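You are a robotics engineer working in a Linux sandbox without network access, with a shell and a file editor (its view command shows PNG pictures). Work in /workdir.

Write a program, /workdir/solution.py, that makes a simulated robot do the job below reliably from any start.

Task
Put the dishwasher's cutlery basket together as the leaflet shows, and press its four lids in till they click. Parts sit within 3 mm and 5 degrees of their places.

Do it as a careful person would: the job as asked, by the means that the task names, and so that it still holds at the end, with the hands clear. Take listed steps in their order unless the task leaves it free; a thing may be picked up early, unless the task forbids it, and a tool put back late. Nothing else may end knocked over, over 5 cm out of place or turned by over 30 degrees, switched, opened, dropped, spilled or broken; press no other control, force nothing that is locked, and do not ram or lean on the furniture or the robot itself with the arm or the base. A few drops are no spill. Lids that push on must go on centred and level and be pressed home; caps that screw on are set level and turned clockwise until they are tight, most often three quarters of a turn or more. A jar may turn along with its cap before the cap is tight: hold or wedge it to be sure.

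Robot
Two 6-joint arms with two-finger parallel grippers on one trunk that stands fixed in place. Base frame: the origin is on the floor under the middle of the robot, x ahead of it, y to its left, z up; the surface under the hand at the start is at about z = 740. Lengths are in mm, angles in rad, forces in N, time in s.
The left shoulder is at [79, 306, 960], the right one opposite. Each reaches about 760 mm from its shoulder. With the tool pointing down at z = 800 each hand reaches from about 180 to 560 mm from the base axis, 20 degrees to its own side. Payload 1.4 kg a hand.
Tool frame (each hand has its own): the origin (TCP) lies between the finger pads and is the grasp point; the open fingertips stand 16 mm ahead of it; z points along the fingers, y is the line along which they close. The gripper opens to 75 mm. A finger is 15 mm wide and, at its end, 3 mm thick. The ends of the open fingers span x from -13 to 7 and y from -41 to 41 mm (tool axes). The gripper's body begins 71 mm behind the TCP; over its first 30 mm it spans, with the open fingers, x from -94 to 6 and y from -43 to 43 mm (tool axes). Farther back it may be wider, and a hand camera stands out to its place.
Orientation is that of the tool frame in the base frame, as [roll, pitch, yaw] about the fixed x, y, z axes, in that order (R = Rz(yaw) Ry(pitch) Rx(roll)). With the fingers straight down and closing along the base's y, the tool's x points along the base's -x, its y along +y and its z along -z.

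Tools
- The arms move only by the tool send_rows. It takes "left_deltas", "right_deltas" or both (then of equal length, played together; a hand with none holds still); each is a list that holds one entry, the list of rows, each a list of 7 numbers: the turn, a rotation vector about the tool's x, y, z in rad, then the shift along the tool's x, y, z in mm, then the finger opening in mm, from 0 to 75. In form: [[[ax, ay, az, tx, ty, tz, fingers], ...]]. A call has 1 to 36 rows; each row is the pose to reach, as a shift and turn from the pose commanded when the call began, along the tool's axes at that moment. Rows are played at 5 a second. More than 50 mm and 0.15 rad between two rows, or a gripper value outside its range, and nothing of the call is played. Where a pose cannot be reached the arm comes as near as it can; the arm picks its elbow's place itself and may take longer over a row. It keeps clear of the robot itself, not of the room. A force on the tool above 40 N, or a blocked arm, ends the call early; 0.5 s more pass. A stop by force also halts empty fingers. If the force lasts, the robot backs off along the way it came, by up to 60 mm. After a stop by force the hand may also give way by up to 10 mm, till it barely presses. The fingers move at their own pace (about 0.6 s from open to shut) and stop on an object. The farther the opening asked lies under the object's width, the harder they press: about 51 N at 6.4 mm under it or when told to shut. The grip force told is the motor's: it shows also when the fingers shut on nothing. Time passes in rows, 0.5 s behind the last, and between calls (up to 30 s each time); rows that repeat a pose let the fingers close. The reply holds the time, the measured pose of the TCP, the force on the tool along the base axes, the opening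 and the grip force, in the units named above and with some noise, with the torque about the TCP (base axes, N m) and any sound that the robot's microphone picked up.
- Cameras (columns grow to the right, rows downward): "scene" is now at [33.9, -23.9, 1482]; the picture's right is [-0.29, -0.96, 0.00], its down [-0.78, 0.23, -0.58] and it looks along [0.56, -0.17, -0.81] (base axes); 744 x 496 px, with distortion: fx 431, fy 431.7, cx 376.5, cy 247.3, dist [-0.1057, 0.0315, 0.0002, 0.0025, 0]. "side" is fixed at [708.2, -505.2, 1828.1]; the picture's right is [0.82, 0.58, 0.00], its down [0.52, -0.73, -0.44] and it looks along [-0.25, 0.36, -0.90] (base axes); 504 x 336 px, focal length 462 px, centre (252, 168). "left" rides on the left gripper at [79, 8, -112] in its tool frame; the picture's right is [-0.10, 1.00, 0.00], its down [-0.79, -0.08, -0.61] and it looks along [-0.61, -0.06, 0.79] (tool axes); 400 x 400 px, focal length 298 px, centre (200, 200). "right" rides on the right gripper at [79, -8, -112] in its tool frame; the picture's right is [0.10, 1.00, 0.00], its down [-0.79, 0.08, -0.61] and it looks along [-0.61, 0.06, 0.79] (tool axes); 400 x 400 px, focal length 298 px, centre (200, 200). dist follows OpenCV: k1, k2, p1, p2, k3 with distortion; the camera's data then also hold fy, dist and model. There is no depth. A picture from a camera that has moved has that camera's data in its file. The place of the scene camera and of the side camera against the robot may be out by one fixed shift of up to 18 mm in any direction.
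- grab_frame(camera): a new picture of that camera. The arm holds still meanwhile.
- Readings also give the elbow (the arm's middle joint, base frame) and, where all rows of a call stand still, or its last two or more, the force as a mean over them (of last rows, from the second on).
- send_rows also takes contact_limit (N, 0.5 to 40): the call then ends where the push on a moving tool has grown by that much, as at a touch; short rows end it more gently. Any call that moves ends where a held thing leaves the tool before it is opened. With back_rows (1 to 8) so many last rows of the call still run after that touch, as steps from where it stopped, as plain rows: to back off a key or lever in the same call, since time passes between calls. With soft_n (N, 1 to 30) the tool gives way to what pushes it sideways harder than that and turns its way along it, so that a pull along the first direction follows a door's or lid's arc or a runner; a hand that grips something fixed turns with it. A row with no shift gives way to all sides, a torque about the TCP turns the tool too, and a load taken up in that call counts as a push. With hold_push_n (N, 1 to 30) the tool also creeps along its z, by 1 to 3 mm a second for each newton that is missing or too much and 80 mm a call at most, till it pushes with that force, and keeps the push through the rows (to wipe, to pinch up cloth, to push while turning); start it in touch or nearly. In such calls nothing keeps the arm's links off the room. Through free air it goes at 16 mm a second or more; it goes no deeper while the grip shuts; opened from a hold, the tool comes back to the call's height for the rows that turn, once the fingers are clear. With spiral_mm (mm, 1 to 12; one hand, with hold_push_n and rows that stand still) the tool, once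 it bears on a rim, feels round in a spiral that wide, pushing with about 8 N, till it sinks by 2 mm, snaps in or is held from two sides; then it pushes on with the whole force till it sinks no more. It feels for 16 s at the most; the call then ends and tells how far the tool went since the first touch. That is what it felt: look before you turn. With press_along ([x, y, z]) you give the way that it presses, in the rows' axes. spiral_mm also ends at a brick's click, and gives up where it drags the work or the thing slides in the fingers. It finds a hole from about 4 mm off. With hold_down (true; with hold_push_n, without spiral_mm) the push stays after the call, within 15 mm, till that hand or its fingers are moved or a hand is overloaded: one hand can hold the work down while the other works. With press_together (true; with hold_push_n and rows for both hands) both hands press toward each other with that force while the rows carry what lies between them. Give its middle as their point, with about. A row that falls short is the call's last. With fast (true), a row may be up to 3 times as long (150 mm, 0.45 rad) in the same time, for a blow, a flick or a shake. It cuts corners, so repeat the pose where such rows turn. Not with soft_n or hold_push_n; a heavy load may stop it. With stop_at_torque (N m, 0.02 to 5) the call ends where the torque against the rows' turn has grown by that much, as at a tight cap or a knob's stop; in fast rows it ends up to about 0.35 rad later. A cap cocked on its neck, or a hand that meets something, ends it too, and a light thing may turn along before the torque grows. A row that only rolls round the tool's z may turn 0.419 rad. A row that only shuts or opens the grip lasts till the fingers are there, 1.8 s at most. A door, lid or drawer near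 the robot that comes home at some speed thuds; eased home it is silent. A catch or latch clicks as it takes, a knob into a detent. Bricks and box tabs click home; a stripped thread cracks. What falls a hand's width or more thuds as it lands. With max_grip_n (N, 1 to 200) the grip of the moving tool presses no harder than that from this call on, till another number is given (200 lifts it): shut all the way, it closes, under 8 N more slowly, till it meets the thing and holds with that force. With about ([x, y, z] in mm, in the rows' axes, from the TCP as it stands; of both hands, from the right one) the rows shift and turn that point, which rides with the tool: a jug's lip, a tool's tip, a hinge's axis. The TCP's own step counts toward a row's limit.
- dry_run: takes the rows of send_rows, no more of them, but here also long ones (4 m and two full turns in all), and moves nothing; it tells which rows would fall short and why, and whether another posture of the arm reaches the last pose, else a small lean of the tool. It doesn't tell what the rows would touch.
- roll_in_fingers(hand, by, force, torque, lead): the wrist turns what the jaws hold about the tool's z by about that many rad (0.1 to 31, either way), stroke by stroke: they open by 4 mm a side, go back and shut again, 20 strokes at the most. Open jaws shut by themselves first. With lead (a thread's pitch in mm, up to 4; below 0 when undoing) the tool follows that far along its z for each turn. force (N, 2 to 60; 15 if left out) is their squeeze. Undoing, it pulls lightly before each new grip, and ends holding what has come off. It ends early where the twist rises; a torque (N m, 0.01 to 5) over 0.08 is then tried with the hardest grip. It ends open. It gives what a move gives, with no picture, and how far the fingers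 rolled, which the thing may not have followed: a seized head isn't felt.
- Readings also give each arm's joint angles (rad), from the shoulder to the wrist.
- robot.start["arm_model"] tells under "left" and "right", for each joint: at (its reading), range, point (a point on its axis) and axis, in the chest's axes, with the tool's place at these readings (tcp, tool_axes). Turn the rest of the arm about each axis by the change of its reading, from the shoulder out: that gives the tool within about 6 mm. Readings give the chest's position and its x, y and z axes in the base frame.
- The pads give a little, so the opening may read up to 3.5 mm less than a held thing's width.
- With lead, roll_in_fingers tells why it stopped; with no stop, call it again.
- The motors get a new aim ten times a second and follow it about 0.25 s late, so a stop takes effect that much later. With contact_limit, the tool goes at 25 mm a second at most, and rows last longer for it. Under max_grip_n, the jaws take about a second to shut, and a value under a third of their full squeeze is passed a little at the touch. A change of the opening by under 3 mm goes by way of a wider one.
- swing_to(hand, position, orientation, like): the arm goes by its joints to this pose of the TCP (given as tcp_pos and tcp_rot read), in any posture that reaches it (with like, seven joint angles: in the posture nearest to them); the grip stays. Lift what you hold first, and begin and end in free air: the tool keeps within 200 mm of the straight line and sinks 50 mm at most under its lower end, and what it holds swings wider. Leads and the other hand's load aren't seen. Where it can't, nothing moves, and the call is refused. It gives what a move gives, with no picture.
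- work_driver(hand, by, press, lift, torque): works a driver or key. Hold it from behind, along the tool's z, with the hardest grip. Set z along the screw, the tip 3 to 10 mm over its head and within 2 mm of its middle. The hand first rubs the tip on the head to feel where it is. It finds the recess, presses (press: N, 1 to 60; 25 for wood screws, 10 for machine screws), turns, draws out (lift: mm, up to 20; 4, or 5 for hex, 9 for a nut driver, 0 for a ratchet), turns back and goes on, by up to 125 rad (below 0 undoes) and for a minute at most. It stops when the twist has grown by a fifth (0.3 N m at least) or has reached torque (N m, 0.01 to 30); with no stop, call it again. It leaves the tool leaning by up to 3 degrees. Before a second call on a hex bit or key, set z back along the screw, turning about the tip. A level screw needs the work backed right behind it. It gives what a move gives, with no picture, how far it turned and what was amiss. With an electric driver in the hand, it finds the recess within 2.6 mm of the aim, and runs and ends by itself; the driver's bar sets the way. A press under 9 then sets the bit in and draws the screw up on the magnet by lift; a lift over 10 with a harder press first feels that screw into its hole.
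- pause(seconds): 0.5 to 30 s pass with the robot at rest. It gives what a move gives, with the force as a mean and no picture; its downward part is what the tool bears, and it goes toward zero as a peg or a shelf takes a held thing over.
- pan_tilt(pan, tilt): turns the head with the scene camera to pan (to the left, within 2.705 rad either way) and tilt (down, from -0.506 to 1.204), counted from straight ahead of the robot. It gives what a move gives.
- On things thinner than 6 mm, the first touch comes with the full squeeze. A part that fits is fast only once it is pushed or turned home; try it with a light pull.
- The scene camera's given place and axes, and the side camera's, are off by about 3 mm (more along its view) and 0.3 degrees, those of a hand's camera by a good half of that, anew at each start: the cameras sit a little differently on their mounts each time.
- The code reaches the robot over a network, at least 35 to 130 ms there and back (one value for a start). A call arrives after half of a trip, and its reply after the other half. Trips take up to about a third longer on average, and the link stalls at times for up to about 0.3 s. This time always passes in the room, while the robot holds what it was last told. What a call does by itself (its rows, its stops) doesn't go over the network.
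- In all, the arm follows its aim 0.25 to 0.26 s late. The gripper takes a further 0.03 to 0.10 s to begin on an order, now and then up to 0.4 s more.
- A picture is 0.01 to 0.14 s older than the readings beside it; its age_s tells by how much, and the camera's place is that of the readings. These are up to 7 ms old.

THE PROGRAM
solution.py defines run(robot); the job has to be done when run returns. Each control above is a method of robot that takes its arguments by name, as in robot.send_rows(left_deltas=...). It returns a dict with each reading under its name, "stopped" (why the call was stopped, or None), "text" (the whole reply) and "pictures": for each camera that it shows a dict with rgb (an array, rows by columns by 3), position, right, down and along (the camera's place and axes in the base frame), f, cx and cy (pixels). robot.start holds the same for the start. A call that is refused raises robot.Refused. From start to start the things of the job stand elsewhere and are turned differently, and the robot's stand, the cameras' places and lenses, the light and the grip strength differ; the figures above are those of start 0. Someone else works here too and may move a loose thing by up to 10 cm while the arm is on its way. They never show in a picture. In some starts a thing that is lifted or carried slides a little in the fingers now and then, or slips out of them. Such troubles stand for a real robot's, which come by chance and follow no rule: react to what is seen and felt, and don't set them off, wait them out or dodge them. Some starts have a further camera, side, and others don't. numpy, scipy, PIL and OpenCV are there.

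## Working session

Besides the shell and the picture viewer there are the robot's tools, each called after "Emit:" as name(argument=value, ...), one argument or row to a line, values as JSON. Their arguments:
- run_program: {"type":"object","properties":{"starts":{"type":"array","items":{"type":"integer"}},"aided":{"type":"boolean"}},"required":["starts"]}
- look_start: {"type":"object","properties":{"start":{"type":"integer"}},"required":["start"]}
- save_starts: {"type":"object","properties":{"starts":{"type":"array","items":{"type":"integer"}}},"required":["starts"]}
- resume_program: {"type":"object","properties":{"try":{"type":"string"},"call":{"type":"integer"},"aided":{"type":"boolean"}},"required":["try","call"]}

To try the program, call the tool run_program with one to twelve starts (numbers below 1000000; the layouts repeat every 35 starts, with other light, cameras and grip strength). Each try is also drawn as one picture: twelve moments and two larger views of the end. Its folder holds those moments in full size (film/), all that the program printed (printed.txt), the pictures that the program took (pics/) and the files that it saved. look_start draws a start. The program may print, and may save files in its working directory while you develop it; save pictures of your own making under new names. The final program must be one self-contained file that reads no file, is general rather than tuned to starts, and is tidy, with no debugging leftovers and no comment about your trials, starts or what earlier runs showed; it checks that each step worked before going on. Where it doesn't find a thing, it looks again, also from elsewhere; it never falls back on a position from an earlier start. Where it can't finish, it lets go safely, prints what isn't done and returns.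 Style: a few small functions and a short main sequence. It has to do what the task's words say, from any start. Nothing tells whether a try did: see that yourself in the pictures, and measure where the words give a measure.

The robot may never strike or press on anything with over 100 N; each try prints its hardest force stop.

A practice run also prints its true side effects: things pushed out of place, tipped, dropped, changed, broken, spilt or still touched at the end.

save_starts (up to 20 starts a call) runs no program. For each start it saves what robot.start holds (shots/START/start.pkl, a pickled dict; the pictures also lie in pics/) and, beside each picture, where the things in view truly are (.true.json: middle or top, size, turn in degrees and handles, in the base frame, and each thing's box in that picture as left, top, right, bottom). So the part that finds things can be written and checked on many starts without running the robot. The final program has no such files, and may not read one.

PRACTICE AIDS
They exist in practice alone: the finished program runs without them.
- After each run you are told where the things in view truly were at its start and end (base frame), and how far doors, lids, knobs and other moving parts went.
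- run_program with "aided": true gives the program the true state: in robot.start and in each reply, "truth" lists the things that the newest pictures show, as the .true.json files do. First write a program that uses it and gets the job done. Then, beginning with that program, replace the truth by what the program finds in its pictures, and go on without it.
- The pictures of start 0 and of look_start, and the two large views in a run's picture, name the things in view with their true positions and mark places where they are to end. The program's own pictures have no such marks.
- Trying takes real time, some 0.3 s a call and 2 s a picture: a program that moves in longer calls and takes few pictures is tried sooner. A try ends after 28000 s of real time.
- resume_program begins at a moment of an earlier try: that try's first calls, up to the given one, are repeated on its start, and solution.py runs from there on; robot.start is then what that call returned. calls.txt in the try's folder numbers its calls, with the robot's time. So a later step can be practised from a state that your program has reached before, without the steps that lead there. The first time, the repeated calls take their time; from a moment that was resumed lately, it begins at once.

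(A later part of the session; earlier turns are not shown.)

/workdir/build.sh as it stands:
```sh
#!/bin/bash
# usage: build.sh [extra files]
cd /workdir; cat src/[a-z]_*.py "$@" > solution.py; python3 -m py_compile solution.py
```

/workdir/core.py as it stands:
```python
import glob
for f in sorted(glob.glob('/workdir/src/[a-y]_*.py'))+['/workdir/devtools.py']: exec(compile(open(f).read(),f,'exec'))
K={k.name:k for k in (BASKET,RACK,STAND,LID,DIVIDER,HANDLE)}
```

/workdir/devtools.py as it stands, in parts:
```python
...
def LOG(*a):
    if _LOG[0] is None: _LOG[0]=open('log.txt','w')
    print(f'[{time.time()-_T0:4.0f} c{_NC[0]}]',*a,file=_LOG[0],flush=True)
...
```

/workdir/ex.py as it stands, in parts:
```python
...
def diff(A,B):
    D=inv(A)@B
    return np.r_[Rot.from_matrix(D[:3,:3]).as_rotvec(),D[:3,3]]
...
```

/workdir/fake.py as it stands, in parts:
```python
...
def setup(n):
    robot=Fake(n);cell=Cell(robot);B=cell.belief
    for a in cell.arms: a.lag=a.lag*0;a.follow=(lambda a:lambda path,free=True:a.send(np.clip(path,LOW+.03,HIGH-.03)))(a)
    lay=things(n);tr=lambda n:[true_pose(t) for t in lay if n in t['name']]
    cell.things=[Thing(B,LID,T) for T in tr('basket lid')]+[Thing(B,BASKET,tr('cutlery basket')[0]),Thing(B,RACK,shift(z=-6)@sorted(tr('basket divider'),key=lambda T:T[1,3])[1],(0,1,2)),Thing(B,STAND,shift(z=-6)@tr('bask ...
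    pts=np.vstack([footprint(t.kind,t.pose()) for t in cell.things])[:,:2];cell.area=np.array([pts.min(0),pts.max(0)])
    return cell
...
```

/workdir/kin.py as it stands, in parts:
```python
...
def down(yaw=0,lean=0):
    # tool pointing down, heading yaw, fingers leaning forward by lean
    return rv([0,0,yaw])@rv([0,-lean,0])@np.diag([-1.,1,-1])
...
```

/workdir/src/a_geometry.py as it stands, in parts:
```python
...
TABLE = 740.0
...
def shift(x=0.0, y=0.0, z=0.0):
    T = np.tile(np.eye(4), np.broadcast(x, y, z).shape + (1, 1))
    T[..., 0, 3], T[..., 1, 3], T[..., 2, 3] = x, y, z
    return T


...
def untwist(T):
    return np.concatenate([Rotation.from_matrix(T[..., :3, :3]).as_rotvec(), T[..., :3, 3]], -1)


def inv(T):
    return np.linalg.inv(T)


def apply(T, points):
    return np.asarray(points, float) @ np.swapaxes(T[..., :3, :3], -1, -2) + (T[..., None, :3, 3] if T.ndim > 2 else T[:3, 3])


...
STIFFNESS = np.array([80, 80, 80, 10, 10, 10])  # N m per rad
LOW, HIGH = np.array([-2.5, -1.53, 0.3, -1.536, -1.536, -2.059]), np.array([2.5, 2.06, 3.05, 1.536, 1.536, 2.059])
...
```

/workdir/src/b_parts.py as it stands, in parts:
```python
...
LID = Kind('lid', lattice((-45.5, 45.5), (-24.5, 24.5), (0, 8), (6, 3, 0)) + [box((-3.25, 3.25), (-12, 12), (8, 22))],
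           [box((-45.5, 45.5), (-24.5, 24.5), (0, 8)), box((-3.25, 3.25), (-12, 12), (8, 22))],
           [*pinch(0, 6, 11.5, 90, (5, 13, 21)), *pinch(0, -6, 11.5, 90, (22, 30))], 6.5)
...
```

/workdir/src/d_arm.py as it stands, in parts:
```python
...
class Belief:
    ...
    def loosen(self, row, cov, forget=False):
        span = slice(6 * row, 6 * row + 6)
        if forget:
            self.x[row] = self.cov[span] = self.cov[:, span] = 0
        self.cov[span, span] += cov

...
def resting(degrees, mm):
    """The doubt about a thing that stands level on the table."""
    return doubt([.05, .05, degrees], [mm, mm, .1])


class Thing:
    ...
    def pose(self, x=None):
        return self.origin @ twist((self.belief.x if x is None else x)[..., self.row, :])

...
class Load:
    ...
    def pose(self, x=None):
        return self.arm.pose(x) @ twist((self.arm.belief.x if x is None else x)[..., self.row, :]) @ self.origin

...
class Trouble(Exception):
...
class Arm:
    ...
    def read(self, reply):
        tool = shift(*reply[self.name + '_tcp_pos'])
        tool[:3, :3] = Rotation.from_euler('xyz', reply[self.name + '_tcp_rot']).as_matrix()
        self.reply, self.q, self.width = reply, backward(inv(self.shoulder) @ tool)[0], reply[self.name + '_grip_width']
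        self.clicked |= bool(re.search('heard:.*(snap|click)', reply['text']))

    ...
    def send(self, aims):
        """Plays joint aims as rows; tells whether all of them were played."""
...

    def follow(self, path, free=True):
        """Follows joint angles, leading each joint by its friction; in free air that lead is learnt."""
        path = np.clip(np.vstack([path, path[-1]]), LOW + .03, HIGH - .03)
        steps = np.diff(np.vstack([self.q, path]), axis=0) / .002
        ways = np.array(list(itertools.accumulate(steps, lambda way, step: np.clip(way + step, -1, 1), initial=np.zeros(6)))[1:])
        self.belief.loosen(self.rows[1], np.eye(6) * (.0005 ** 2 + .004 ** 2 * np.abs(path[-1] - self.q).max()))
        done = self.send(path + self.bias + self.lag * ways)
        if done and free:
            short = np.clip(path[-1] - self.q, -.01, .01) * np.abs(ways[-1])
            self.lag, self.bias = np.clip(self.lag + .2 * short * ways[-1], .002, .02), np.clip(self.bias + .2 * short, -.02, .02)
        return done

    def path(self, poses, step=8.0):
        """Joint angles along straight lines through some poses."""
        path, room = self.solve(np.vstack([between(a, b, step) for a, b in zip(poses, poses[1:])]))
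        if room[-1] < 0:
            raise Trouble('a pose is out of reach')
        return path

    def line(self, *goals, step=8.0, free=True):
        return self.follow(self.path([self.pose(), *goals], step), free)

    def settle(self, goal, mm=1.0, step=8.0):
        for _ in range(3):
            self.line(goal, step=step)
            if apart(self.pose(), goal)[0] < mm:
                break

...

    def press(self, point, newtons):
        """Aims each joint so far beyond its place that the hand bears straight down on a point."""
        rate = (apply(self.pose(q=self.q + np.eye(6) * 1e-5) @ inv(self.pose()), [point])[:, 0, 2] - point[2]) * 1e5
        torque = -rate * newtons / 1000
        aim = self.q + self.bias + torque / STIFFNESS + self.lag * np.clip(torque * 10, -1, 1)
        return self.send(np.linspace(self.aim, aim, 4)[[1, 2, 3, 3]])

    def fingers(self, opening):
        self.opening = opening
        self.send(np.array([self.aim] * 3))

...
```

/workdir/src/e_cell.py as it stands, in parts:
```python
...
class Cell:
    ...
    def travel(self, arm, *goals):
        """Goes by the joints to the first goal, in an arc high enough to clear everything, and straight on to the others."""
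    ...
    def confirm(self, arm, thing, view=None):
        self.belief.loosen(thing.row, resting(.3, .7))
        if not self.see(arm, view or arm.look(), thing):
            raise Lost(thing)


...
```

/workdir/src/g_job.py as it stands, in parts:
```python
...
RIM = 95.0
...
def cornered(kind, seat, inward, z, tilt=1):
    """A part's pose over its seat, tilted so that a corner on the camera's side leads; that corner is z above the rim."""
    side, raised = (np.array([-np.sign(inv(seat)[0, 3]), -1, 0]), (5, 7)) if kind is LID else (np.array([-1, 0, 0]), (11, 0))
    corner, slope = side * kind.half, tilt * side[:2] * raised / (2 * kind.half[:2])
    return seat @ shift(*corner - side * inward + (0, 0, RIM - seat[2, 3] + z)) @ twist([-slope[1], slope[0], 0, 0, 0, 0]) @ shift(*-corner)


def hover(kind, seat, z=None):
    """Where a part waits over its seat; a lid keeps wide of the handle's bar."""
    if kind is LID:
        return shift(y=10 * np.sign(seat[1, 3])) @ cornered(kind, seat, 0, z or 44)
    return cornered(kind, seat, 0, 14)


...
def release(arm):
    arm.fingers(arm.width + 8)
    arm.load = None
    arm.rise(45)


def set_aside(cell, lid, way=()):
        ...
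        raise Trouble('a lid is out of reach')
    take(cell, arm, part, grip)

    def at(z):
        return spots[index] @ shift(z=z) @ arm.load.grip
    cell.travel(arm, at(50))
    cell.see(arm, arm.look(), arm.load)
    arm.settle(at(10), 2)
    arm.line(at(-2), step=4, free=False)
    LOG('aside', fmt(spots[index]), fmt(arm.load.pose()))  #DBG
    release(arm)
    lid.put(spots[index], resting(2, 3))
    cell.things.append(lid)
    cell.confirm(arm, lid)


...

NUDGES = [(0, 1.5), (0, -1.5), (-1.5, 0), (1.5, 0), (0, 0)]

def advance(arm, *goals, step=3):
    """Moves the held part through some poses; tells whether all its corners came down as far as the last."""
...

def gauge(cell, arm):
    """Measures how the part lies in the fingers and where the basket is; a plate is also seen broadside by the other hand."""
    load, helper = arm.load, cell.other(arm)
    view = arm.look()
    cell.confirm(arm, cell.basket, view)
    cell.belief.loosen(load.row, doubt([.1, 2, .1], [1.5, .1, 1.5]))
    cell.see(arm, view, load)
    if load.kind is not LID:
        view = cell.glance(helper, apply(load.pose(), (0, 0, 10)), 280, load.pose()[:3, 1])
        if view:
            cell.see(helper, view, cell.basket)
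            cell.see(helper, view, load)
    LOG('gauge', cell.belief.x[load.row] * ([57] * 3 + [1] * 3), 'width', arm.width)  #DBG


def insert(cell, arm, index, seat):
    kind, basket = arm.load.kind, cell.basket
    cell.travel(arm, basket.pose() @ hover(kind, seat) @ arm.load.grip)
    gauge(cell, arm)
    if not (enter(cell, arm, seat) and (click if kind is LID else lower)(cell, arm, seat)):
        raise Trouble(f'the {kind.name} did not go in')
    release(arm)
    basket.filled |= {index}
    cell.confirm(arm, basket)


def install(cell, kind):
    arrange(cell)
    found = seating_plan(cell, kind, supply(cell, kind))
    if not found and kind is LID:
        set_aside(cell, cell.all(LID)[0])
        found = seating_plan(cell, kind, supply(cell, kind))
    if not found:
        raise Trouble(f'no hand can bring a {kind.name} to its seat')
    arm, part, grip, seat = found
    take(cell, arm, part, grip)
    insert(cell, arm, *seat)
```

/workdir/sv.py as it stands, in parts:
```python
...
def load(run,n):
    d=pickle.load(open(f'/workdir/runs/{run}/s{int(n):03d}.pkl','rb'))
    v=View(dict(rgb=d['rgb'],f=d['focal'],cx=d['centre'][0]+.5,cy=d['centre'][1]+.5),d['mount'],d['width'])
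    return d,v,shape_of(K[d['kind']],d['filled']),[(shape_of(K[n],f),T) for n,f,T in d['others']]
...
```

View /workdir/v/sv.png

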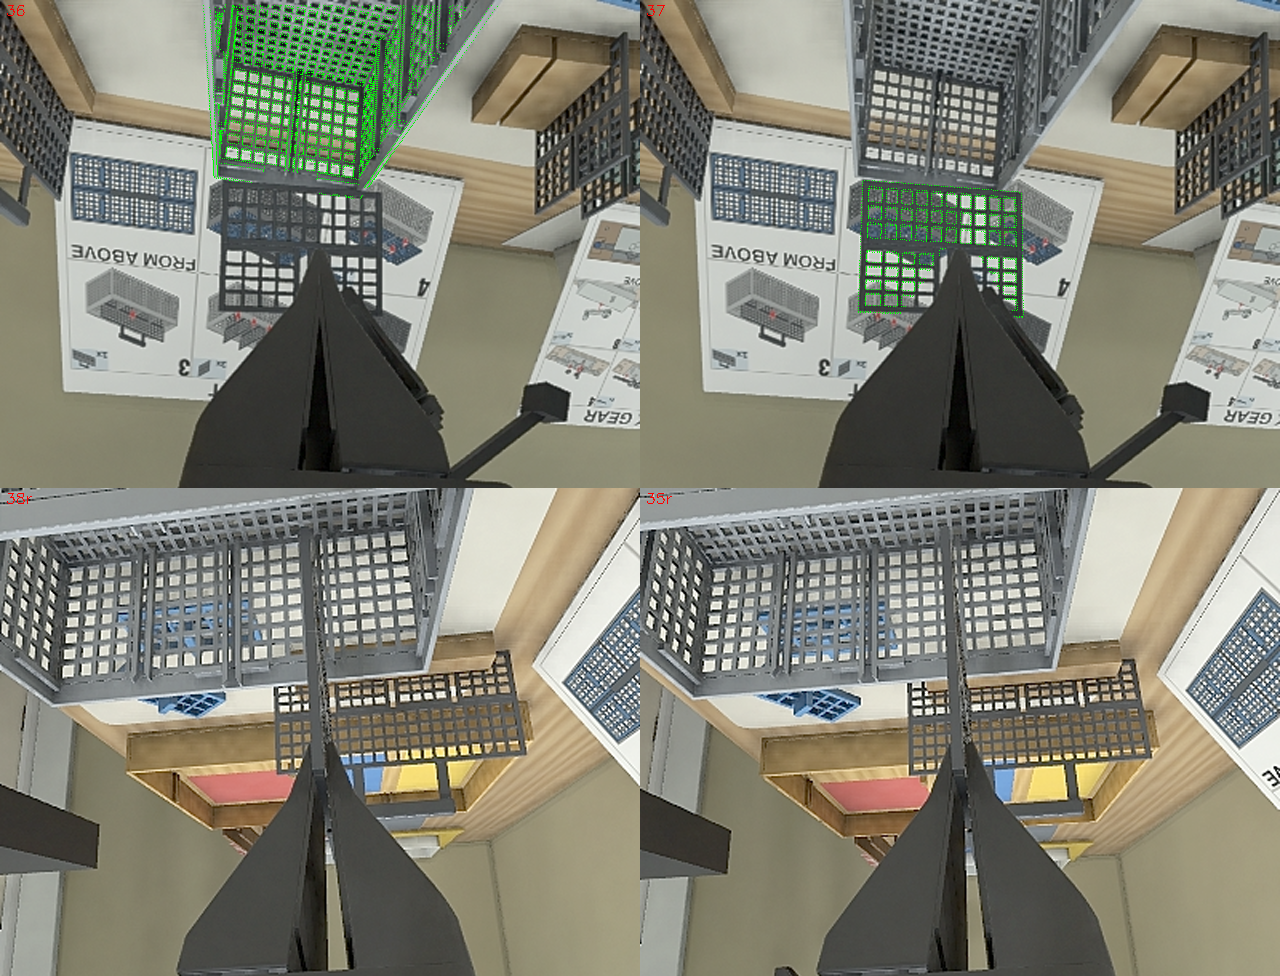

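```bash
cd /workdir && python3 - <<'E'
p='src/d_arm.py'; s=open(p).read()
a=s.index('    def follow('); b=s.index('    def path(')
s=s[:a]+'''    def follow(self, path, push=None):
        """Follows joint angles, leading each joint by its friction. In free air that lead is learnt; in touch the load is pushed down (N)."""
        path = np.clip(np.vstack([path, path[-1]]), LOW + .03, HIGH - .03)
        self.belief.loosen(self.rows[1], np.eye(6) * (.0005 ** 2 + .004 ** 2 * np.abs(path[-1] - self.q).max()))
        if push:
            heights = (self.pose(q=self.q + np.eye(7, 6, -1) * 1e-5) @ inv(self.load.grip))[:, 2, 3]
            path = path - (heights[1:] - heights[0]) * 100 * push / STIFFNESS
        steps = np.diff(np.vstack([self.q, path]), axis=0) / .002
        ways = np.array(list(itertools.accumulate(steps, lambda way, step: np.clip(way + step, -1, 1), initial=np.zeros(6)))[1:])
        before = self.q, self.aim  #DBG
        done = self.send(path + self.bias + self.lag * ways)
        JOINTS(self.name, *before, path, ways[-1], self.aim, self.q, push, self.load is not None)  #DBG
        if done and push is None:
            short = np.clip(path[-1] - self.q, -.01, .01) * np.abs(ways[-1])
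            self.lag, self.bias = np.clip(self.lag + .2 * short * ways[-1], .002, .02), np.clip(self.bias + .2 * short, -.02, .02)
        return done

'''+s[b:]
s=s.replace('''    def line(self, *goals, step=8.0, free=True):
        return self.follow(self.path([self.pose(), *goals], step), free)''','''    def line(self, *goals, step=8.0, push=None):
        return self.follow(self.path([self.pose(), *goals], step), push)''')
a=s.index('    def press('); b=s.index('    def fingers(')
s=s[:a]+s[b:]
open(p,'w').write(s)

p='src/g_job.py'; s=open(p).read()
s=s.replace("free=False","push=0")
a=s.index('NUDGES ='); b=s.index('def gauge(')
s=s[:a]+'''def advance(arm, *goals, step=4, push=0):
    """Moves the held part through some poses; gives by how much its highest corner stayed above the last."""
    corners = arm.load.kind.half * [(1, 1, 0), (1, -1, 0), (-1, 1, 0), (-1, -1, 0)]
    arm.line(*(goal @ arm.load.grip for goal in goals), step=step, push=push)
    short = (apply(arm.load.pose(), corners) - apply(goals[-1], corners))[:, 2].max()
    LOG('   advance', 'push', round(push, 1), 'short', short.round(1), 'err', untwist(inv(goals[-1]) @ arm.load.pose()) * ([57] * 3 + [1] * 3), 'z', (arm.load.pose()[2, 3] - TABLE).round(1))  #DBG
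    return short


def enter(cell, arm, seat, aside):
    """Brings one corner of the part in first, lays it against the wall and lets the rest down."""
    kind, basket = arm.load.kind, cell.basket
    inset = np.array([2.5, 1.5, 0])

    def at(inward, z, tilt=1):
        return basket.pose() @ cornered(kind, seat, inward, z, tilt) @ shift(y=aside)
    if kind is LID:
        arm.line(basket.pose() @ hover(kind, seat, 8) @ arm.load.grip)
    arm.settle(at(inset, 5) @ arm.load.grip, 1.5)
    cell.confirm(arm, basket)
    arm.settle(at(inset, 3) @ arm.load.grip)
    cell.belief.loosen(basket.row, resting(1, 2))
    for goals in ([at(inset, -4)], [at(-1.5, -4), at(-1.2, -4.5, 0)]):
        if advance(arm, *goals) > 2 and advance(arm, goals[-1], push=.7) > 2:
            return False
    return True


def lower(cell, arm, seat):
    """Lets a plate down in short steps. Where it catches, it is eased back, aimed anew and tried a little to one side."""
    def height():
        return (inv(cell.basket.pose() @ seat) @ arm.load.pose())[2, 3]
    for aside in (0, 0, 1.2, -1.2, 2.2, -2.2):
        cell.belief.loosen(cell.basket.row, resting(1, 2))
        cell.confirm(arm, cell.basket)
        place, push = cell.basket.pose() @ seat @ shift(y=aside), 0
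        advance(arm, place @ shift(z=height()))
        while push < 3:
            start = height()
            if start < 1.5:
                return True
            short = advance(arm, place @ shift(z=max(start - (6 if start > 76 or push > 1 else 10), -1.5)), step=5, push=push)
            push = np.clip(push + .3 * short, 0, 2.9) if start - height() > 2 else push + 1.5
        advance(arm, place @ shift(z=height() + 5))
    return False


def click(cell, arm, seat):
    """Presses a lid straight down, harder each time, till it clicks."""
    place = cell.basket.pose() @ seat
    for push in (0, 5, 10, 15, 20, 25):
        if not arm.clicked:
            advance(arm, place, push=push)
    advance(arm, place, push=1)
    return arm.clicked


'''+s[b:]
a=s.index('def insert('); b=s.index('def install(')
s=s[:a]+'''def insert(cell, arm, index, seat):
    kind, basket = arm.load.kind, cell.basket
    cell.travel(arm, basket.pose() @ hover(kind, seat) @ arm.load.grip)
    for aside in (0, 0, 1, -1):
        gauge(cell, arm)
        if enter(cell, arm, seat, aside) and (click if kind is LID else lower)(cell, arm, seat):
            break
        LOG('RETRY')  #DBG
        place = basket.pose() @ seat
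        arm.line(place @ shift(z=max((inv(place) @ arm.load.pose())[2, 3], RIM + 8 - seat[2, 3])) @ arm.load.grip,
                 *(basket.pose() @ hover(kind, seat, z) @ arm.load.grip for z in (8, None)), push=0)
        cell.belief.loosen(basket.row, resting(2, 5))
    else:
        raise Trouble(f'the {kind.name} did not go in')
    release(arm)
    basket.filled |= {index}
    cell.belief.loosen(basket.row, resting(1, 3))
    cell.confirm(arm, basket)


'''+s[b:]
open(p,'w').write(s)
p='devtools.py'; s=open(p).read()
s+='''def JOINTS(*a):
    with open('joints.pkl','ab') as f: pickle.dump(a,f)
'''
open(p,'w').write(s)
E
sed -i 's/a.follow=(lambda a:lambda path,free=True:/a.follow=(lambda a:lambda path,push=None:/; s/s.r\[.text.\]=.click./s.r["text"]="heard: click"/' fake.py; python3 fake.py 0 21; ./build.sh devtools.py exp4.py
```

```text
0 ok 2s ['r 560,-107,-95>430,-130,-120 n2 e0.21'] aside 2 rooms 0.21 spare -1.3
21 ok 2s ['l 557,46,-10>460,20,-0 n2 e0.24'] aside 2 rooms 0.24 spare -12.4
```

Emit:
run_program(
  starts=[0,21,26,5,13,17,24,34],
  aided=true,
)

```text
start 0: the program ran to its end; ended at 368 s after 279 calls; force stops 0; side effects: cb divider1 is still touched; picture: runs/019_start0/film.png
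truly, at the start (base frame, mm): dishwasher cutlery basket middle [560.0, -107.0, 787.0], turned -95.0 degrees; basket divider middle [535.0, 136.0, 787.0], turned 9.0 degrees; basket divider middle [542.0, 97.0, 787.0], turned 9.0 degrees; basket divider middle [548.0, 57.0, 787.0], turned 9.0 degrees; basket handle middle [528.0, -315.0, 813.0], turned 27.0 degrees; slotted basket lid middle [314.0, 127.0, 751.0], turned -176.0 degrees; slotted basket lid middle [417.0, -120.0, 751.0], turned -117.0 degrees; slotted basket lid middle [350.0, -226.0, 751.0], turned 9.0 degrees; slotted basket lid middle [372.0, -321.0, 751.0], turned 4.0 degrees; gear cover middle [328.0, 451.0, 752.0], turned -90.0 degrees; toothed window arm middle [324.0, 280.0, 746.0], turned -88.0 degrees; bronze foot bearing middle [425.0, 406.0, 746.0], turned -90.0 degrees; thumb nut middle [425.0, 466.0, 747.0], turned -90.0 degrees; toothed window arm middle [408.0, 280.0, 746.0], turned -93.0 degrees; handle stand middle [528.0, -315.0, 751.0], turned 27.0 degrees; spacer ring middle [500.0, 261.0, 744.0], turned -90.0 degrees
truly, at the end (base frame, mm): dishwasher cutlery basket middle [413.0, -123.0, 787.0], turned -124.0 degrees; basket divider middle [535.0, 137.0, 787.0], turned 9.0 degrees; basket divider middle [409.0, -120.0, 886.0], turned -35.0 degrees; basket divider middle [441.0, -82.0, 785.0], turned -34.0 degrees; basket handle middle [528.0, -315.0, 813.0], turned 27.0 degrees; slotted basket lid middle [314.0, 127.0, 751.0], turned -176.0 degrees; slotted basket lid middle [315.0, -46.0, 751.0], turned -120.0 degrees; slotted basket lid middle [420.0, 93.0, 751.0], turned -89.0 degrees; slotted basket lid middle [372.0, -321.0, 751.0], turned 4.0 degrees; handle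 stand middle [528.0, -315.0, 751.0], turned 27.0 degrees; divider stand middle [541.0, 98.0, 751.0], turned 9.0 degrees; spacer ring middle [500.0, 203.0, 744.0], turned -90.0 degrees; leaflet middle [754.0, -120.0, 873.0], turned -90.0 degrees; track shoe middle [560.0, 203.0, 746.0], turned -90.0 degrees; bamboo linen tray middle [500.0, -555.0, 762.0], turned -90.0 degrees; spacer ring middle [500.0, 261.0, 744.0], turned -90.0 degrees
FAIL the divider did not go in
525 s

start 21: the program ran to its end; ended at 354 s after 272 calls; force stops 0; side effects: cb divider2 is still touched; picture: runs/019_start21/film.png
truly, at the start (base frame, mm): dishwasher cutlery basket middle [557.0, 46.0, 787.0], turned -10.0 degrees; basket divider middle [507.0, 277.0, 787.0], turned 6.0 degrees; basket divider middle [511.0, 237.0, 787.0], turned 6.0 degrees; basket divider middle [515.0, 197.0, 787.0], turned 6.0 degrees; basket handle middle [564.0, -149.0, 813.0], turned 1.0 degrees; slotted basket lid middle [336.0, 189.0, 751.0], turned -71.0 degrees; slotted basket lid middle [381.0, 72.0, 751.0], turned 4.0 degrees; slotted basket lid middle [337.0, -23.0, 751.0], turned 171.0 degrees; slotted basket lid middle [368.0, -168.0, 751.0], turned 130.0 degrees; toothed window arm middle [323.0, 430.0, 746.0], turned -88.0 degrees; gear cover middle [328.0, 601.0, 752.0], turned -90.0 degrees; toothed window arm middle [407.0, 430.0, 746.0], turned -93.0 degrees; bronze foot bearing middle [425.0, 556.0, 746.0], turned -90.0 degrees; thumb nut middle [425.0, 616.0, 747.0], turned -90.0 degrees; spacer ring middle [500.0, 411.0, 744.0], turned -90.0 degrees; handle stand middle [564.0, -149.0, 751.0], turned 1.0 degrees
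truly, at the end (base frame, mm): dishwasher cutlery basket middle [470.0, 51.0, 787.0], turned 0.0 degrees; basket divider middle [507.0, 277.0, 787.0], turned 6.0 degrees; basket divider middle [511.0, 238.0, 787.0], turned 6.0 degrees; basket divider middle [519.0, 52.0, 887.0], turned -90.0 degrees; basket handle middle [564.0, -149.0, 813.0], turned 1.0 degrees; slotted basket lid middle [336.0, 189.0, 751.0], turned -71.0 degrees; slotted basket lid middle [417.0, 233.0, 751.0], turned 89.0 degrees; slotted basket lid middle [422.0, -80.0, 751.0], turned -179.0 degrees; slotted basket lid middle [368.0, -168.0, 751.0], turned 130.0 degrees; divider stand middle [511.0, 237.0, 751.0], turned 6.0 degrees; leaflet middle [785.0, 34.0, 873.0], turned -90.0 degrees; handle stand middle [564.0, -149.0, 751.0], turned 1.0 degrees; spacer ring middle [500.0, 353.0, 744.0], turned -90.0 degrees; track shoe middle [560.0, 353.0, 746.0], turned -90.0 degrees; spacer ring middle [500.0, 411.0, 744.0], turned -90.0 degrees; track shoe middle [560.0, 411.0, 746.0], turned -90.0 degrees
FAIL the divider did not go in
507 s

start 26: the program ran to its end; ended at 461 s after 315 calls; force stops 0; side effects: cb lid3 is still touched; picture: runs/019_start26/film.png
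truly, at the start (base frame, mm): dishwasher cutlery basket middle [485.0, -10.0, 787.0], turned -90.0 degrees; basket divider middle [488.0, 259.0, 787.0], turned 3.0 degrees; basket divider middle [490.0, 219.0, 787.0], turned 3.0 degrees; basket divider middle [493.0, 179.0, 787.0], turned 3.0 degrees; basket handle middle [464.0, -181.0, 813.0], turned 2.0 degrees; slotted basket lid middle [299.0, 267.0, 751.0], turned 141.0 degrees; slotted basket lid middle [343.0, 94.0, 751.0], turned -147.0 degrees; slotted basket lid middle [310.0, -20.0, 751.0], turned 16.0 degrees; slotted basket lid middle [286.0, -177.0, 751.0], turned 34.0 degrees; handle stand middle [464.0, -181.0, 751.0], turned 2.0 degrees; divider stand middle [490.0, 219.0, 751.0], turned 3.0 degrees; spacer ring middle [450.0, 353.0, 744.0], turned -90.0 degrees; bamboo linen tray middle [450.0, -405.0, 762.0], turned -90.0 degrees; track shoe middle [510.0, 353.0, 746.0], turned -90.0 degrees; toothed window arm middle [273.0, 430.0, 746.0], turned -88.0 degrees; toothed window arm middle [357.0, 430.0, 746.0], turned -93.0 degrees
truly, at the end (base frame, mm): dishwasher cutlery basket middle [475.0, -7.0, 787.0], turned -91.0 degrees; basket divider middle [474.0, -56.0, 785.0], turned -1.0 degrees; basket divider middle [475.0, -7.0, 785.0], turned -1.0 degrees; basket divider middle [477.0, 42.0, 785.0], turned -1.0 degrees; basket handle middle [476.0, -7.0, 811.0], turned 89.0 degrees; slotted basket lid middle [299.0, 267.0, 751.0], turned 141.0 degrees; slotted basket lid middle [450.0, 45.0, 838.0], turned -91.0 degrees; slotted basket lid middle [447.0, -58.0, 838.0], turned 88.0 degrees; slotted basket lid middle [508.0, -60.0, 895.0], turned -92.0 degrees; handle stand middle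 [464.0, -181.0, 751.0], turned 2.0 degrees; toothed window arm middle [273.0, 430.0, 746.0], turned -88.0 degrees; toothed window arm middle [357.0, 430.0, 746.0], turned -93.0 degrees; leaflet middle [722.0, 119.0, 873.0], turned -88.0 degrees; gear cover middle [278.0, 601.0, 752.0], turned -90.0 degrees; spacer ring middle [450.0, 411.0, 744.0], turned -90.0 degrees; spacer ring middle [450.0, 353.0, 744.0], turned -90.0 degrees
FAIL the lid did not go in
658 s

start 5: the program ran to its end; ended at 556 s after 376 calls; force stops 0; side effects: none; picture: runs/019_start5/film.png
truly, at the start (base frame, mm): dishwasher cutlery basket middle [565.0, -23.0, 787.0], turned -3.0 degrees; basket divider middle [487.0, 294.0, 787.0], turned -1.0 degrees; basket divider middle [486.0, 254.0, 787.0], turned -1.0 degrees; basket divider middle [485.0, 214.0, 787.0], turned -1.0 degrees; basket handle middle [563.0, -160.0, 813.0], turned -7.0 degrees; slotted basket lid middle [603.0, 128.0, 751.0], turned 31.0 degrees; slotted basket lid middle [444.0, 128.0, 751.0], turned -149.0 degrees; slotted basket lid middle [376.0, 14.0, 751.0], turned -176.0 degrees; slotted basket lid middle [374.0, -134.0, 751.0], turned -104.0 degrees; toothed window arm middle [374.0, 430.0, 746.0], turned -88.0 degrees; gear cover middle [378.0, 601.0, 752.0], turned -90.0 degrees; handle stand middle [563.0, -160.0, 751.0], turned -7.0 degrees; toothed window arm middle [458.0, 430.0, 746.0], turned -93.0 degrees; bronze foot bearing middle [475.0, 556.0, 746.0], turned -90.0 degrees; thumb nut middle [475.0, 616.0, 747.0], turned -90.0 degrees; spacer ring middle [550.0, 411.0, 744.0], turned -90.0 degrees
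truly, at the end (base frame, mm): dishwasher cutlery basket middle [447.0, -21.0, 787.0], turned 0.0 degrees; basket divider middle [496.0, -21.0, 785.0], turned -89.0 degrees; basket divider middle [397.0, -22.0, 785.0], turned -90.0 degrees; basket divider middle [447.0, -21.0, 785.0], turned -89.0 degrees; basket handle middle [447.0, -21.0, 811.0], turned 0.0 degrees; slotted basket lid middle [498.0, 6.0, 838.0], turned 0.0 degrees; slotted basket lid middle [395.0, 5.0, 838.0], turned -179.0 degrees; slotted basket lid middle [499.0, -47.0, 838.0], turned 0.0 degrees; slotted basket lid middle [396.0, -48.0, 838.0], turned -180.0 degrees; toothed window arm middle [374.0, 430.0, 746.0], turned -88.0 degrees; toothed window arm middle [458.0, 430.0, 746.0], turned -93.0 degrees; gear cover middle [378.0, 601.0, 752.0], turned -90.0 degrees; divider stand middle [486.0, 254.0, 751.0], turned -1.0 degrees; bronze foot bearing middle [475.0, 556.0, 746.0], turned -90.0 degrees; bamboo linen tray middle [550.0, -405.0, 762.0], turned -90.0 degrees; spacer ring middle [550.0, 411.0, 744.0], turned -90.0 degrees
done
768 s

start 13: the program ran to its end; ended at 299 s after 255 calls; force stops 0; side effects: cb divider1 is still touched; picture: runs/019_start13/film.png
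truly, at the start (base frame, mm): dishwasher cutlery basket middle [469.0, 32.0, 787.0], turned 179.0 degrees; basket divider middle [449.0, 292.0, 787.0], turned 5.0 degrees; basket divider middle [453.0, 252.0, 787.0], turned 5.0 degrees; basket divider middle [456.0, 212.0, 787.0], turned 5.0 degrees; basket handle middle [478.0, -86.0, 813.0], turned -8.0 degrees; slotted basket lid middle [318.0, 280.0, 751.0], turned -74.0 degrees; slotted basket lid middle [286.0, 120.0, 751.0], turned 75.0 degrees; slotted basket lid middle [275.0, -42.0, 751.0], turned -81.0 degrees; slotted basket lid middle [341.0, -198.0, 751.0], turned 168.0 degrees; toothed window arm middle [274.0, 430.0, 746.0], turned -88.0 degrees; gear cover middle [278.0, 601.0, 752.0], turned -90.0 degrees; toothed window arm middle [358.0, 430.0, 746.0], turned -93.0 degrees; handle stand middle [478.0, -86.0, 751.0], turned -8.0 degrees; bronze foot bearing middle [375.0, 556.0, 746.0], turned -90.0 degrees; thumb nut middle [375.0, 616.0, 747.0], turned -90.0 degrees; spacer ring middle [450.0, 411.0, 744.0], turned -90.0 degrees
truly, at the end (base frame, mm): dishwasher cutlery basket middle [453.0, 40.0, 787.0], turned 175.0 degrees; basket divider middle [449.0, 291.0, 787.0], turned 5.0 degrees; basket divider middle [405.0, 47.0, 898.0], turned -95.0 degrees; basket divider middle [453.0, 39.0, 785.0], turned -95.0 degrees; basket handle middle [478.0, -86.0, 813.0], turned -8.0 degrees; slotted basket lid middle [318.0, 280.0, 751.0], turned -74.0 degrees; slotted basket lid middle [286.0, 120.0, 751.0], turned 75.0 degrees; slotted basket lid middle [275.0, -42.0, 751.0], turned -81.0 degrees; slotted basket lid middle [341.0, -198.0, 751.0], turned 168.0 degrees; handle stand middle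 [478.0, -86.0, 751.0], turned -8.0 degrees; divider stand middle [453.0, 251.0, 751.0], turned 5.0 degrees; leaflet middle [719.0, -2.0, 873.0], turned -86.0 degrees; spacer ring middle [450.0, 353.0, 744.0], turned -90.0 degrees; track shoe middle [510.0, 353.0, 746.0], turned -90.0 degrees; track shoe middle [510.0, 411.0, 746.0], turned -90.0 degrees; toothed window arm middle [358.0, 430.0, 746.0], turned -93.0 degrees
FAIL the divider did not go in
434 s

start 17: the program ran to its end; ended at 435 s after 297 calls; force stops 0; side effects: none; picture: runs/019_start17/film.png
truly, at the start (base frame, mm): dishwasher cutlery basket middle [422.0, 94.0, 787.0], turned -117.0 degrees; basket divider middle [476.0, 340.0, 787.0], turned 0.0 degrees; basket divider middle [476.0, 300.0, 787.0], turned 0.0 degrees; basket divider middle [476.0, 260.0, 787.0], turned 0.0 degrees; basket handle middle [537.0, -143.0, 813.0], turned -17.0 degrees; slotted basket lid middle [262.0, 243.0, 751.0], turned 107.0 degrees; slotted basket lid middle [356.0, 274.0, 751.0], turned -79.0 degrees; slotted basket lid middle [255.0, 53.0, 751.0], turned 19.0 degrees; slotted basket lid middle [323.0, -91.0, 751.0], turned 83.0 degrees; toothed window arm middle [274.0, 480.0, 746.0], turned -88.0 degrees; toothed window arm middle [358.0, 480.0, 746.0], turned -93.0 degrees; gear cover middle [278.0, 651.0, 752.0], turned -90.0 degrees; bronze foot bearing middle [375.0, 606.0, 746.0], turned -90.0 degrees; thumb nut middle [375.0, 666.0, 747.0], turned -90.0 degrees; spacer ring middle [450.0, 461.0, 744.0], turned -90.0 degrees; spacer ring middle [450.0, 403.0, 744.0], turned -90.0 degrees
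truly, at the end (base frame, mm): dishwasher cutlery basket middle [415.0, 94.0, 787.0], turned -116.0 degrees; basket divider middle [393.0, 50.0, 785.0], turned -26.0 degrees; basket divider middle [415.0, 94.0, 785.0], turned -27.0 degrees; basket divider middle [437.0, 138.0, 785.0], turned -27.0 degrees; basket handle middle [415.0, 94.0, 811.0], turned 64.0 degrees; slotted basket lid middle [462.0, 128.0, 838.0], turned 64.0 degrees; slotted basket lid middle [414.0, 152.0, 838.0], turned -116.0 degrees; slotted basket lid middle [368.0, 60.0, 838.0], turned 63.0 degrees; slotted basket lid middle [416.0, 36.0, 838.0], turned 63.0 degrees; toothed window arm middle [274.0, 480.0, 746.0], turned -88.0 degrees; toothed window arm middle [358.0, 480.0, 746.0], turned -93.0 degrees; bamboo linen tray middle [450.0, -355.0, 762.0], turned -90.0 degrees; spacer ring middle [450.0, 403.0, 744.0], turned -90.0 degrees; spacer ring middle [450.0, 461.0, 744.0], turned -90.0 degrees; divider stand middle [476.0, 300.0, 751.0], turned 0.0 degrees; bronze foot bearing middle [375.0, 606.0, 746.0], turned -90.0 degrees
done
601 s

start 24: the program ran to its end; ended at 473 s after 325 calls; force stops 0; side effects: cb lid0 is still touched; picture: runs/019_start24/film.png
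truly, at the start (base frame, mm): dishwasher cutlery basket middle [615.0, -19.0, 787.0], turned 20.0 degrees; basket divider middle [553.0, 218.0, 787.0], turned 0.0 degrees; basket divider middle [553.0, 178.0, 787.0], turned 0.0 degrees; basket divider middle [553.0, 138.0, 787.0], turned 0.0 degrees; basket handle middle [545.0, -178.0, 813.0], turned 14.0 degrees; slotted basket lid middle [435.0, 283.0, 751.0], turned -60.0 degrees; slotted basket lid middle [421.0, 127.0, 751.0], turned -171.0 degrees; slotted basket lid middle [437.0, -26.0, 751.0], turned -90.0 degrees; slotted basket lid middle [399.0, -173.0, 751.0], turned -105.0 degrees; toothed window arm middle [424.0, 430.0, 746.0], turned -88.0 degrees; gear cover middle [428.0, 601.0, 752.0], turned -90.0 degrees; handle stand middle [545.0, -178.0, 751.0], turned 14.0 degrees; toothed window arm middle [508.0, 430.0, 746.0], turned -93.0 degrees; bronze foot bearing middle [525.0, 556.0, 746.0], turned -90.0 degrees; thumb nut middle [525.0, 616.0, 747.0], turned -90.0 degrees; spacer ring middle [600.0, 411.0, 744.0], turned -90.0 degrees
truly, at the end (base frame, mm): dishwasher cutlery basket middle [456.0, -17.0, 787.0], turned 75.0 degrees; basket divider middle [443.0, -65.0, 785.0], turned -15.0 degrees; basket divider middle [455.0, -17.0, 785.0], turned -15.0 degrees; basket divider middle [469.0, 30.0, 785.0], turned -15.0 degrees; basket handle middle [456.0, -17.0, 811.0], turned 75.0 degrees; slotted basket lid middle [504.0, 19.0, 901.0], turned -106.0 degrees; slotted basket lid middle [443.0, 39.0, 838.0], turned -104.0 degrees; slotted basket lid middle [544.0, 308.0, 751.0], turned -180.0 degrees; slotted basket lid middle [653.0, 269.0, 751.0], turned -91.0 degrees; divider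 stand middle [553.0, 181.0, 751.0], turned 0.0 degrees; handle stand middle [545.0, -178.0, 751.0], turned 14.0 degrees; leaflet middle [862.0, 23.0, 873.0], turned -92.0 degrees; spacer ring middle [600.0, 353.0, 744.0], turned -90.0 degrees; bamboo linen tray middle [600.0, -405.0, 762.0], turned -90.0 degrees; spacer ring middle [600.0, 411.0, 744.0], turned -90.0 degrees
FAIL the lid did not go in
649 s

start 34: the program ran to its end; ended at 491 s after 325 calls; force stops 0; side effects: none; picture: runs/019_start34/film.png
truly, at the start (base frame, mm): dishwasher cutlery basket middle [480.0, -113.0, 787.0], turned -116.0 degrees; basket divider middle [448.0, 132.0, 787.0], turned -3.0 degrees; basket divider middle [446.0, 92.0, 787.0], turned -3.0 degrees; basket divider middle [444.0, 52.0, 787.0], turned -3.0 degrees; basket handle middle [500.0, -333.0, 813.0], turned -19.0 degrees; slotted basket lid middle [578.0, 133.0, 751.0], turned 99.0 degrees; slotted basket lid middle [343.0, 61.0, 751.0], turned 89.0 degrees; slotted basket lid middle [289.0, -166.0, 751.0], turned -73.0 degrees; slotted basket lid middle [308.0, -313.0, 751.0], turned 153.0 degrees; gear cover middle [278.0, 451.0, 752.0], turned -90.0 degrees; bronze foot bearing middle [375.0, 406.0, 746.0], turned -90.0 degrees; thumb nut middle [375.0, 466.0, 747.0], turned -90.0 degrees; toothed window arm middle [274.0, 280.0, 746.0], turned -88.0 degrees; toothed window arm middle [357.0, 280.0, 746.0], turned -93.0 degrees; handle stand middle [500.0, -333.0, 751.0], turned -19.0 degrees; spacer ring middle [450.0, 261.0, 744.0], turned -90.0 degrees
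truly, at the end (base frame, mm): dishwasher cutlery basket middle [447.0, -114.0, 787.0], turned -121.0 degrees; basket divider middle [422.0, -156.0, 785.0], turned -31.0 degrees; basket divider middle [447.0, -114.0, 785.0], turned -31.0 degrees; basket divider middle [472.0, -72.0, 785.0], turned -30.0 degrees; basket handle middle [447.0, -114.0, 811.0], turned 59.0 degrees; slotted basket lid middle [496.0, -83.0, 838.0], turned 59.0 degrees; slotted basket lid middle [450.0, -56.0, 838.0], turned 60.0 degrees; slotted basket lid middle [443.0, -172.0, 838.0], turned 60.0 degrees; slotted basket lid middle [397.0, -144.0, 838.0], turned 60.0 degrees; gear cover middle [278.0, 451.0, 752.0], turned -90.0 degrees; toothed window arm middle [274.0, 280.0, 746.0], turned -88.0 degrees; bronze foot bearing middle [375.0, 406.0, 746.0], turned -90.0 degrees; thumb nut middle [375.0, 466.0, 747.0], turned -90.0 degrees; toothed window arm middle [357.0, 280.0, 746.0], turned -93.0 degrees; spacer ring middle [450.0, 261.0, 744.0], turned -90.0 degrees; bamboo linen tray middle [450.0, -555.0, 762.0], turned -90.0 degrees
done
649 s
```

```bash
cd /workdir; cat > cl.py <<'E'
# cl.py run part_index [n] : compact log of the part's insertion
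import sys,re
L=open(f'/workdir/runs/{sys.argv[1]}/log.txt').read().split('=====')
k=int(sys.argv[2]);n=int(sys.argv[3]) if len(sys.argv)>3 else 40
ls=L[k].split('\n');i=max([j for j,l in enumerate(ls) if 'grasp' in l] or [0])
out=[]
for l in ls[i+(int(sys.argv[4]) if len(sys.argv)>4 else 0):]:
    l=re.sub(r'^\[ *\d+ c(\d+)\] *','',l);l=re.sub(r'(-?\d+\.\d\d)',lambda m:'%.1f'%float(m[1]),l);l=re.sub(' +',' ',l).replace('[ ','[').replace(' ]',']').replace('-0.0','0').replace('0.0','0')
    if l.startswith(('travel','Traceback',' ','<')) or not l: continue
    out.append(l.replace('advance push','p').replace('short','s').replace('err ','').replace('Thing ','').replace('innov ',''))
print('\n'.join(out[:n]))
E
python3 cl.py 019_start21 1 42; echo; python3 cl.py 019_start0 2 30; echo;  python3 cl.py 019_start13 2 30
```

```text
grasp rack miss [0.1 0 -0.1 -0.8 -0.3 -0.4] after [0.2 -0.1 -0.2 -1.1 -0.8 -0.2] width 2.0
see#34 left basket s 85.0 q 0.5 [-0.6 -0.8 -0.5 1.0 -1.3 -1.2]
see#35 left Load divider s 3.5 q 0.3 [0.3 0.1 0.3 -0.3 1.7 -0.1]
see#36 right basket s 35.8 q 0.4 [0.1 -0.7 -0.4 5.8 1.9 1.9]
see#37 right Load divider s 11.9 q 0.3 [0.1 5.7 -0.2 -6.6 1.3 1.4]
gauge [-0.4 5.0 0.2 -2.6 1.1 -2.1] width 2.0
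see#38 left basket s 85.0 q 0.5 [-0.1 -0.5 0.2 1.4 1.4 1.3]
p 0 s 1.6 [-0.1 -0.5 0.1 2.5 0.5 0.9] z 97.7
p 0 s 1.2 [0.2 -0.5 0.2 1.5 0.3 0.8] z 91.3
see#39 left basket s 96.9 q 0.5 [-0. -0.2 0.5 0.3 0.2 -0.3]
p 0 s 2.2 [-0.1 -0.4 -0.1 1.0 0.6 1.8] z 93.3
p 0 s 2.4 [-0.1 -0.3 -0.1 0.5 0 2.1] z 89.4
p 0.7 s -4.1 [-0.5 0.2 0.1 -0.9 -1.5 -4.3] z 79.0
p 0 s 3.0 [-0.2 -0.1 0.1 -0.3 0.1 2.9] z 71.9
p 0.9 s -4.6 [-0.5 0.3 0.1 -2.0 -2.2 -4.9] z 57.0
p 0 s 0.1 [-0.5 0.2 -0. -0.3 -2.1 -0.1] z 47.0
p 0 s 0.4 [-0.2 0 0.1 -0.6 -0.7 0.4] z 37.3
p 0.1 s 2.6 [-0.1 -0.1 0 -0.3 -0.4 2.5] z 29.8
p 0.9 s -0.4 [-0.4 -0.1 0 0.5 -1.9 -0.5] z 19.3
p 0.8 s 2.4 [-0.2 -0.1 0 0.2 -1.5 2.3] z 11.6
p 1.5 s 4.6 [-0.2 -0.2 0 0.2 -1.6 4.5] z 10.1
p 0 s 0.5 [-0.2 -0.2 0 0.2 -1.3 0.3] z 15.4
see#40 left basket s 138.8 q 0.5 [0.2 -0.2 -0.1 -1. 0.9 1.0]
p 0 s -1.1 [-0.3 -0.2 0.1 1.3 -0.5 -1.3] z 13.0
p 0 s 7.1 [-0.1 -0.4 0.1 1.2 0.4 6.7] z 9.8
p 2.1 s 5.3 [-0.1 -0.6 -0.1 2.3 -0.5 4.8] z 8.5
p 0 s 1.5 [-0.3 -0.3 0.1 0.7 -0.4 1.2] z 14.8
see#41 left basket s 144.1 q 0.5 [0.2 0 0 -0.3 0.2 0]
p 0 s 0.5 [-0.3 -0.3 0 0.4 -1.1 0.2] z 15.0
p 0 s 5.3 [-0.3 -0.3 0 0.8 -0.4 5.] z 10
p 1.6 s 5.5 [-0.3 -0.6 -0.1 1.5 -0.5 4.9] z 8.9
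p 0 s -1.3 [-0.4 -0.1 0 0.1 -1.5 -1.4] z 12.4
see#42 left basket s 150.1 q 0.5 [0.2 0 -0.1 -0. 0.8 0]
p 0 s -0.3 [-0.1 -0.3 0.1 1.1 0.6 -0.6] z 11.8
p 0 s 8.1 [0.1 -0.9 0 2.7 2.1 7.3] z 9.1
p 2.4 s 6.0 [0 -0.8 0 2.6 1.6 5.3] z 8.4
p 0 s 0.2 [0 -0.3 -0.1 2.1 1.2 -0.1] z 13.3
see#43 left basket s 145.9 q 0.5 [0 0 -0.1 0.2 -1.2 -0.2]
p 0 s 1.1 [-0.1 -0.2 0.1 0.7 1.2 0.9] z 14.3
p 0 s 5.9 [0.3 -0.7 0 3.6 2.8 5.2] z 9.6
p 1.8 s 6.1 [0.4 -0.7 -0.1 3.8 3.1 5.4] z 9.0
p 0 s 0.2 [-0.2 -0.6 -0.1 1.9 0.8 -0.4] z 13.6

grasp rack miss [0.1 0.1 0 0.5 -0.4 -0.5] after [0.1 0.1 0.1 0.7 -0.5 -0.5] width 1.9
see#44 left basket s 64.1 q 0.3 [0.5 -0.3 -0.1 3.2 2.8 3.0]
see#45 left Load divider s 4.7 q 0.4 [-0.5 0.5 0.6 -0.6 -0.8 -0.1]
see#46 right basket s 22.9 q 0.3 [-0.2 0.3 -0.2 -0.8 -1.0 -0.6]
see#47 right Load divider s 7.0 q 0.2 [0.1 4.2 -0.1 -6.3 0.2 2.1]
gauge [0 4.1 -0.3 -1.6 -0.5 -3.] width 2.0
see#48 left basket s 70 q 0.3 [0.1 -0.1 0.3 -0.7 0.7 0]
p 0 s 6.1 [-0.3 -0.7 0.1 3.1 -1.7 5.1] z 102.0
p 0.7 s 0.4 [0 -0.1 -0.2 0 -0.4 0.4] z 97.0
p 0 s 11.7 [-0.8 -1.8 0 6.5 -3.5 10] z 100.6
p 0.7 s 11.4 [-0.6 -1.6 -0.3 6.6 -3.6 10] z 100.6
RETRY
see#49 left basket s 64.1 q 0.3 [0.1 0.1 -0.3 0.4 -3.9 0.6]
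see#50 left Load divider s 4.5 q 0.4 [0 -0.1 0.2 0.3 0.1 0.2]
see#51 right basket s 18.4 q 0.2 [0.1 0.1 -0.4 1.6 2.0 -0.1]
see#52 right Load divider s 13.5 q 0.3 [0 1.0 -0.1 -0.2 0.4 0.1]
gauge [0 4.7 -0.4 -2.6 -0.5 -3.3] width 2.0
see#53 left basket s 70.6 q 0.3 [0.1 -0.1 0.1 -0.1 -0.8 -0.2]
p 0 s 4.8 [-0.2 -0.3 0 1.4 -0.6 4.4] z 101.1
p 0.7 s -1.6 [0.1 0.6 -0.2 -3.2 0.6 -1.7] z 94.5
p 0 s 0.9 [0.4 -0.2 0.1 -0.8 1.0 0.7] z 91.3
see#54 left basket s 79.8 q 0.3 [0 0 0.1 -0.8 -2.7 -0.2]
p 0 s -0.6 [0.1 -0.1 -0.1 0.2 0.2 -0.7] z 90.9
p 0 s 3.1 [0.1 -0.1 -0.1 0.2 -0.6 3.0] z 87.9
p 0.9 s -1.9 [0.3 0.5 -0.1 -1.9 0.1 -2.3] z 79.6
p 0.4 s 0.3 [0.3 0.5 -0.1 -1.2 0 -0.1] z 73.5
p 0.5 s -0.1 [0.3 0.5 -0.1 -1.6 0 -0.5] z 63.0
p 0.4 s 0 [0.2 0.4 -0.2 -1.6 -0.2 -0.4] z 52.6
p 0.4 s 0.1 [0.3 0.5 -0.1 -1.5 0 -0.3] z 42.3
p 0.5 s 0.6 [0.2 0.5 -0.1 -1.6 -0.3 0.2] z 32.5

grasp rack miss [0.1 0 0 -0.6 -0.5 -0.4] after [0 0 0 -0.8 0.2 -0.5] width 2.2
see#32 left basket s 90.7 q 0.4 [0.2 0.1 -0.1 -0.3 1.4 1.2]
see#33 left Load divider s 1.7 q 0.2 [-0.1 0 0.1 -0.1 -2.2 0.1]
see#34 right basket s 29.9 q 0.3 [0 -0.2 0.1 -0.8 0.5 1.2]
see#35 right Load divider s 24.8 q 0.6 [0 0 0 0.6 -0.2 -0.9]
gauge [0.1 0 -0.1 -0.2 -2.0 0.6] width 2.2
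see#36 left basket s 98.9 q 0.4 [0 0.1 0 -0.3 -0.3 0.8]
p 0 s -1.4 [0.1 -0.1 -0.1 -0.2 0.2 -1.5] z 95.1
p 0 s 0.5 [0 0.1 0.1 -0.3 -0.2 0.4] z 91.0
see#37 left basket s 108.8 q 0.4 [-0.1 -0.1 -0.3 0.3 -1.3 0.2]
p 0 s 0.3 [0.1 0 0.1 -0.5 0.3 0.3] z 91.3
p 0 s 1.5 [0.2 -0.2 0.1 0.6 1.4 1.3] z 86.6
p 0.5 s 0.1 [0 0.2 0 -0.3 0.3 -0.1] z 80.6
p 0.5 s -1.0 [-0.1 0.2 0.1 -0.7 0.4 -1.2] z 73.4
p 0.2 s -0.4 [0 0 -0.3 0.5 0.1 -0.5] z 62.9
p 0 s 10.2 [0 -0.1 -0.1 0.4 0.5 10.2] z 63.1
p 1.5 s 6.1 [0 -0.1 -0.1 0.4 0.5 6.] z 63.1
p 0 s -0.8 [-0.1 0.2 0.2 -0.4 -0.1 -1.0] z 67.0
see#38 left basket s 125.1 q 0.4 [0 0 -0.1 0.5 -0.1 0.8]
p 0 s -0.8 [-0.2 -0.1 0.1 0.7 -0.4 -0.9] z 65.7
p 0 s 3.5 [-0.2 0.1 -0.1 0.2 -0.3 3.5] z 59.2
p 1.1 s 6.3 [-0.1 0.1 -0.1 0 0 6.2] z 59.3
p 2.6 s 6.1 [-0.1 0.1 -0.1 0 0 6.] z 59.3
p 0 s -3.1 [-0.2 0.1 -0.1 -0.3 -0.4 -3.2] z 61.2
see#39 left basket s 127.4 q 0.4 [0 -0.1 -0.1 0.7 -0.3 0.1]
p 0 s -0.7 [0 0.1 0.1 -0.6 0.1 -0.8] z 60.3
p 0 s 7.0 [0 0.1 -0.2 -1.0 -0.1 6.9] z 57.2
p 2.1 s 5.9 [0 0.1 -0.2 -0.8 -0.2 5.8] z 57.0
p 0 s 1.8 [-0.2 0.1 0.1 -0.5 -0.7 1.7] z 63.7
see#40 left basket s 122.0 q 0.4 [0 -0.1 -0.1 -0.1 -0.5 0]
```

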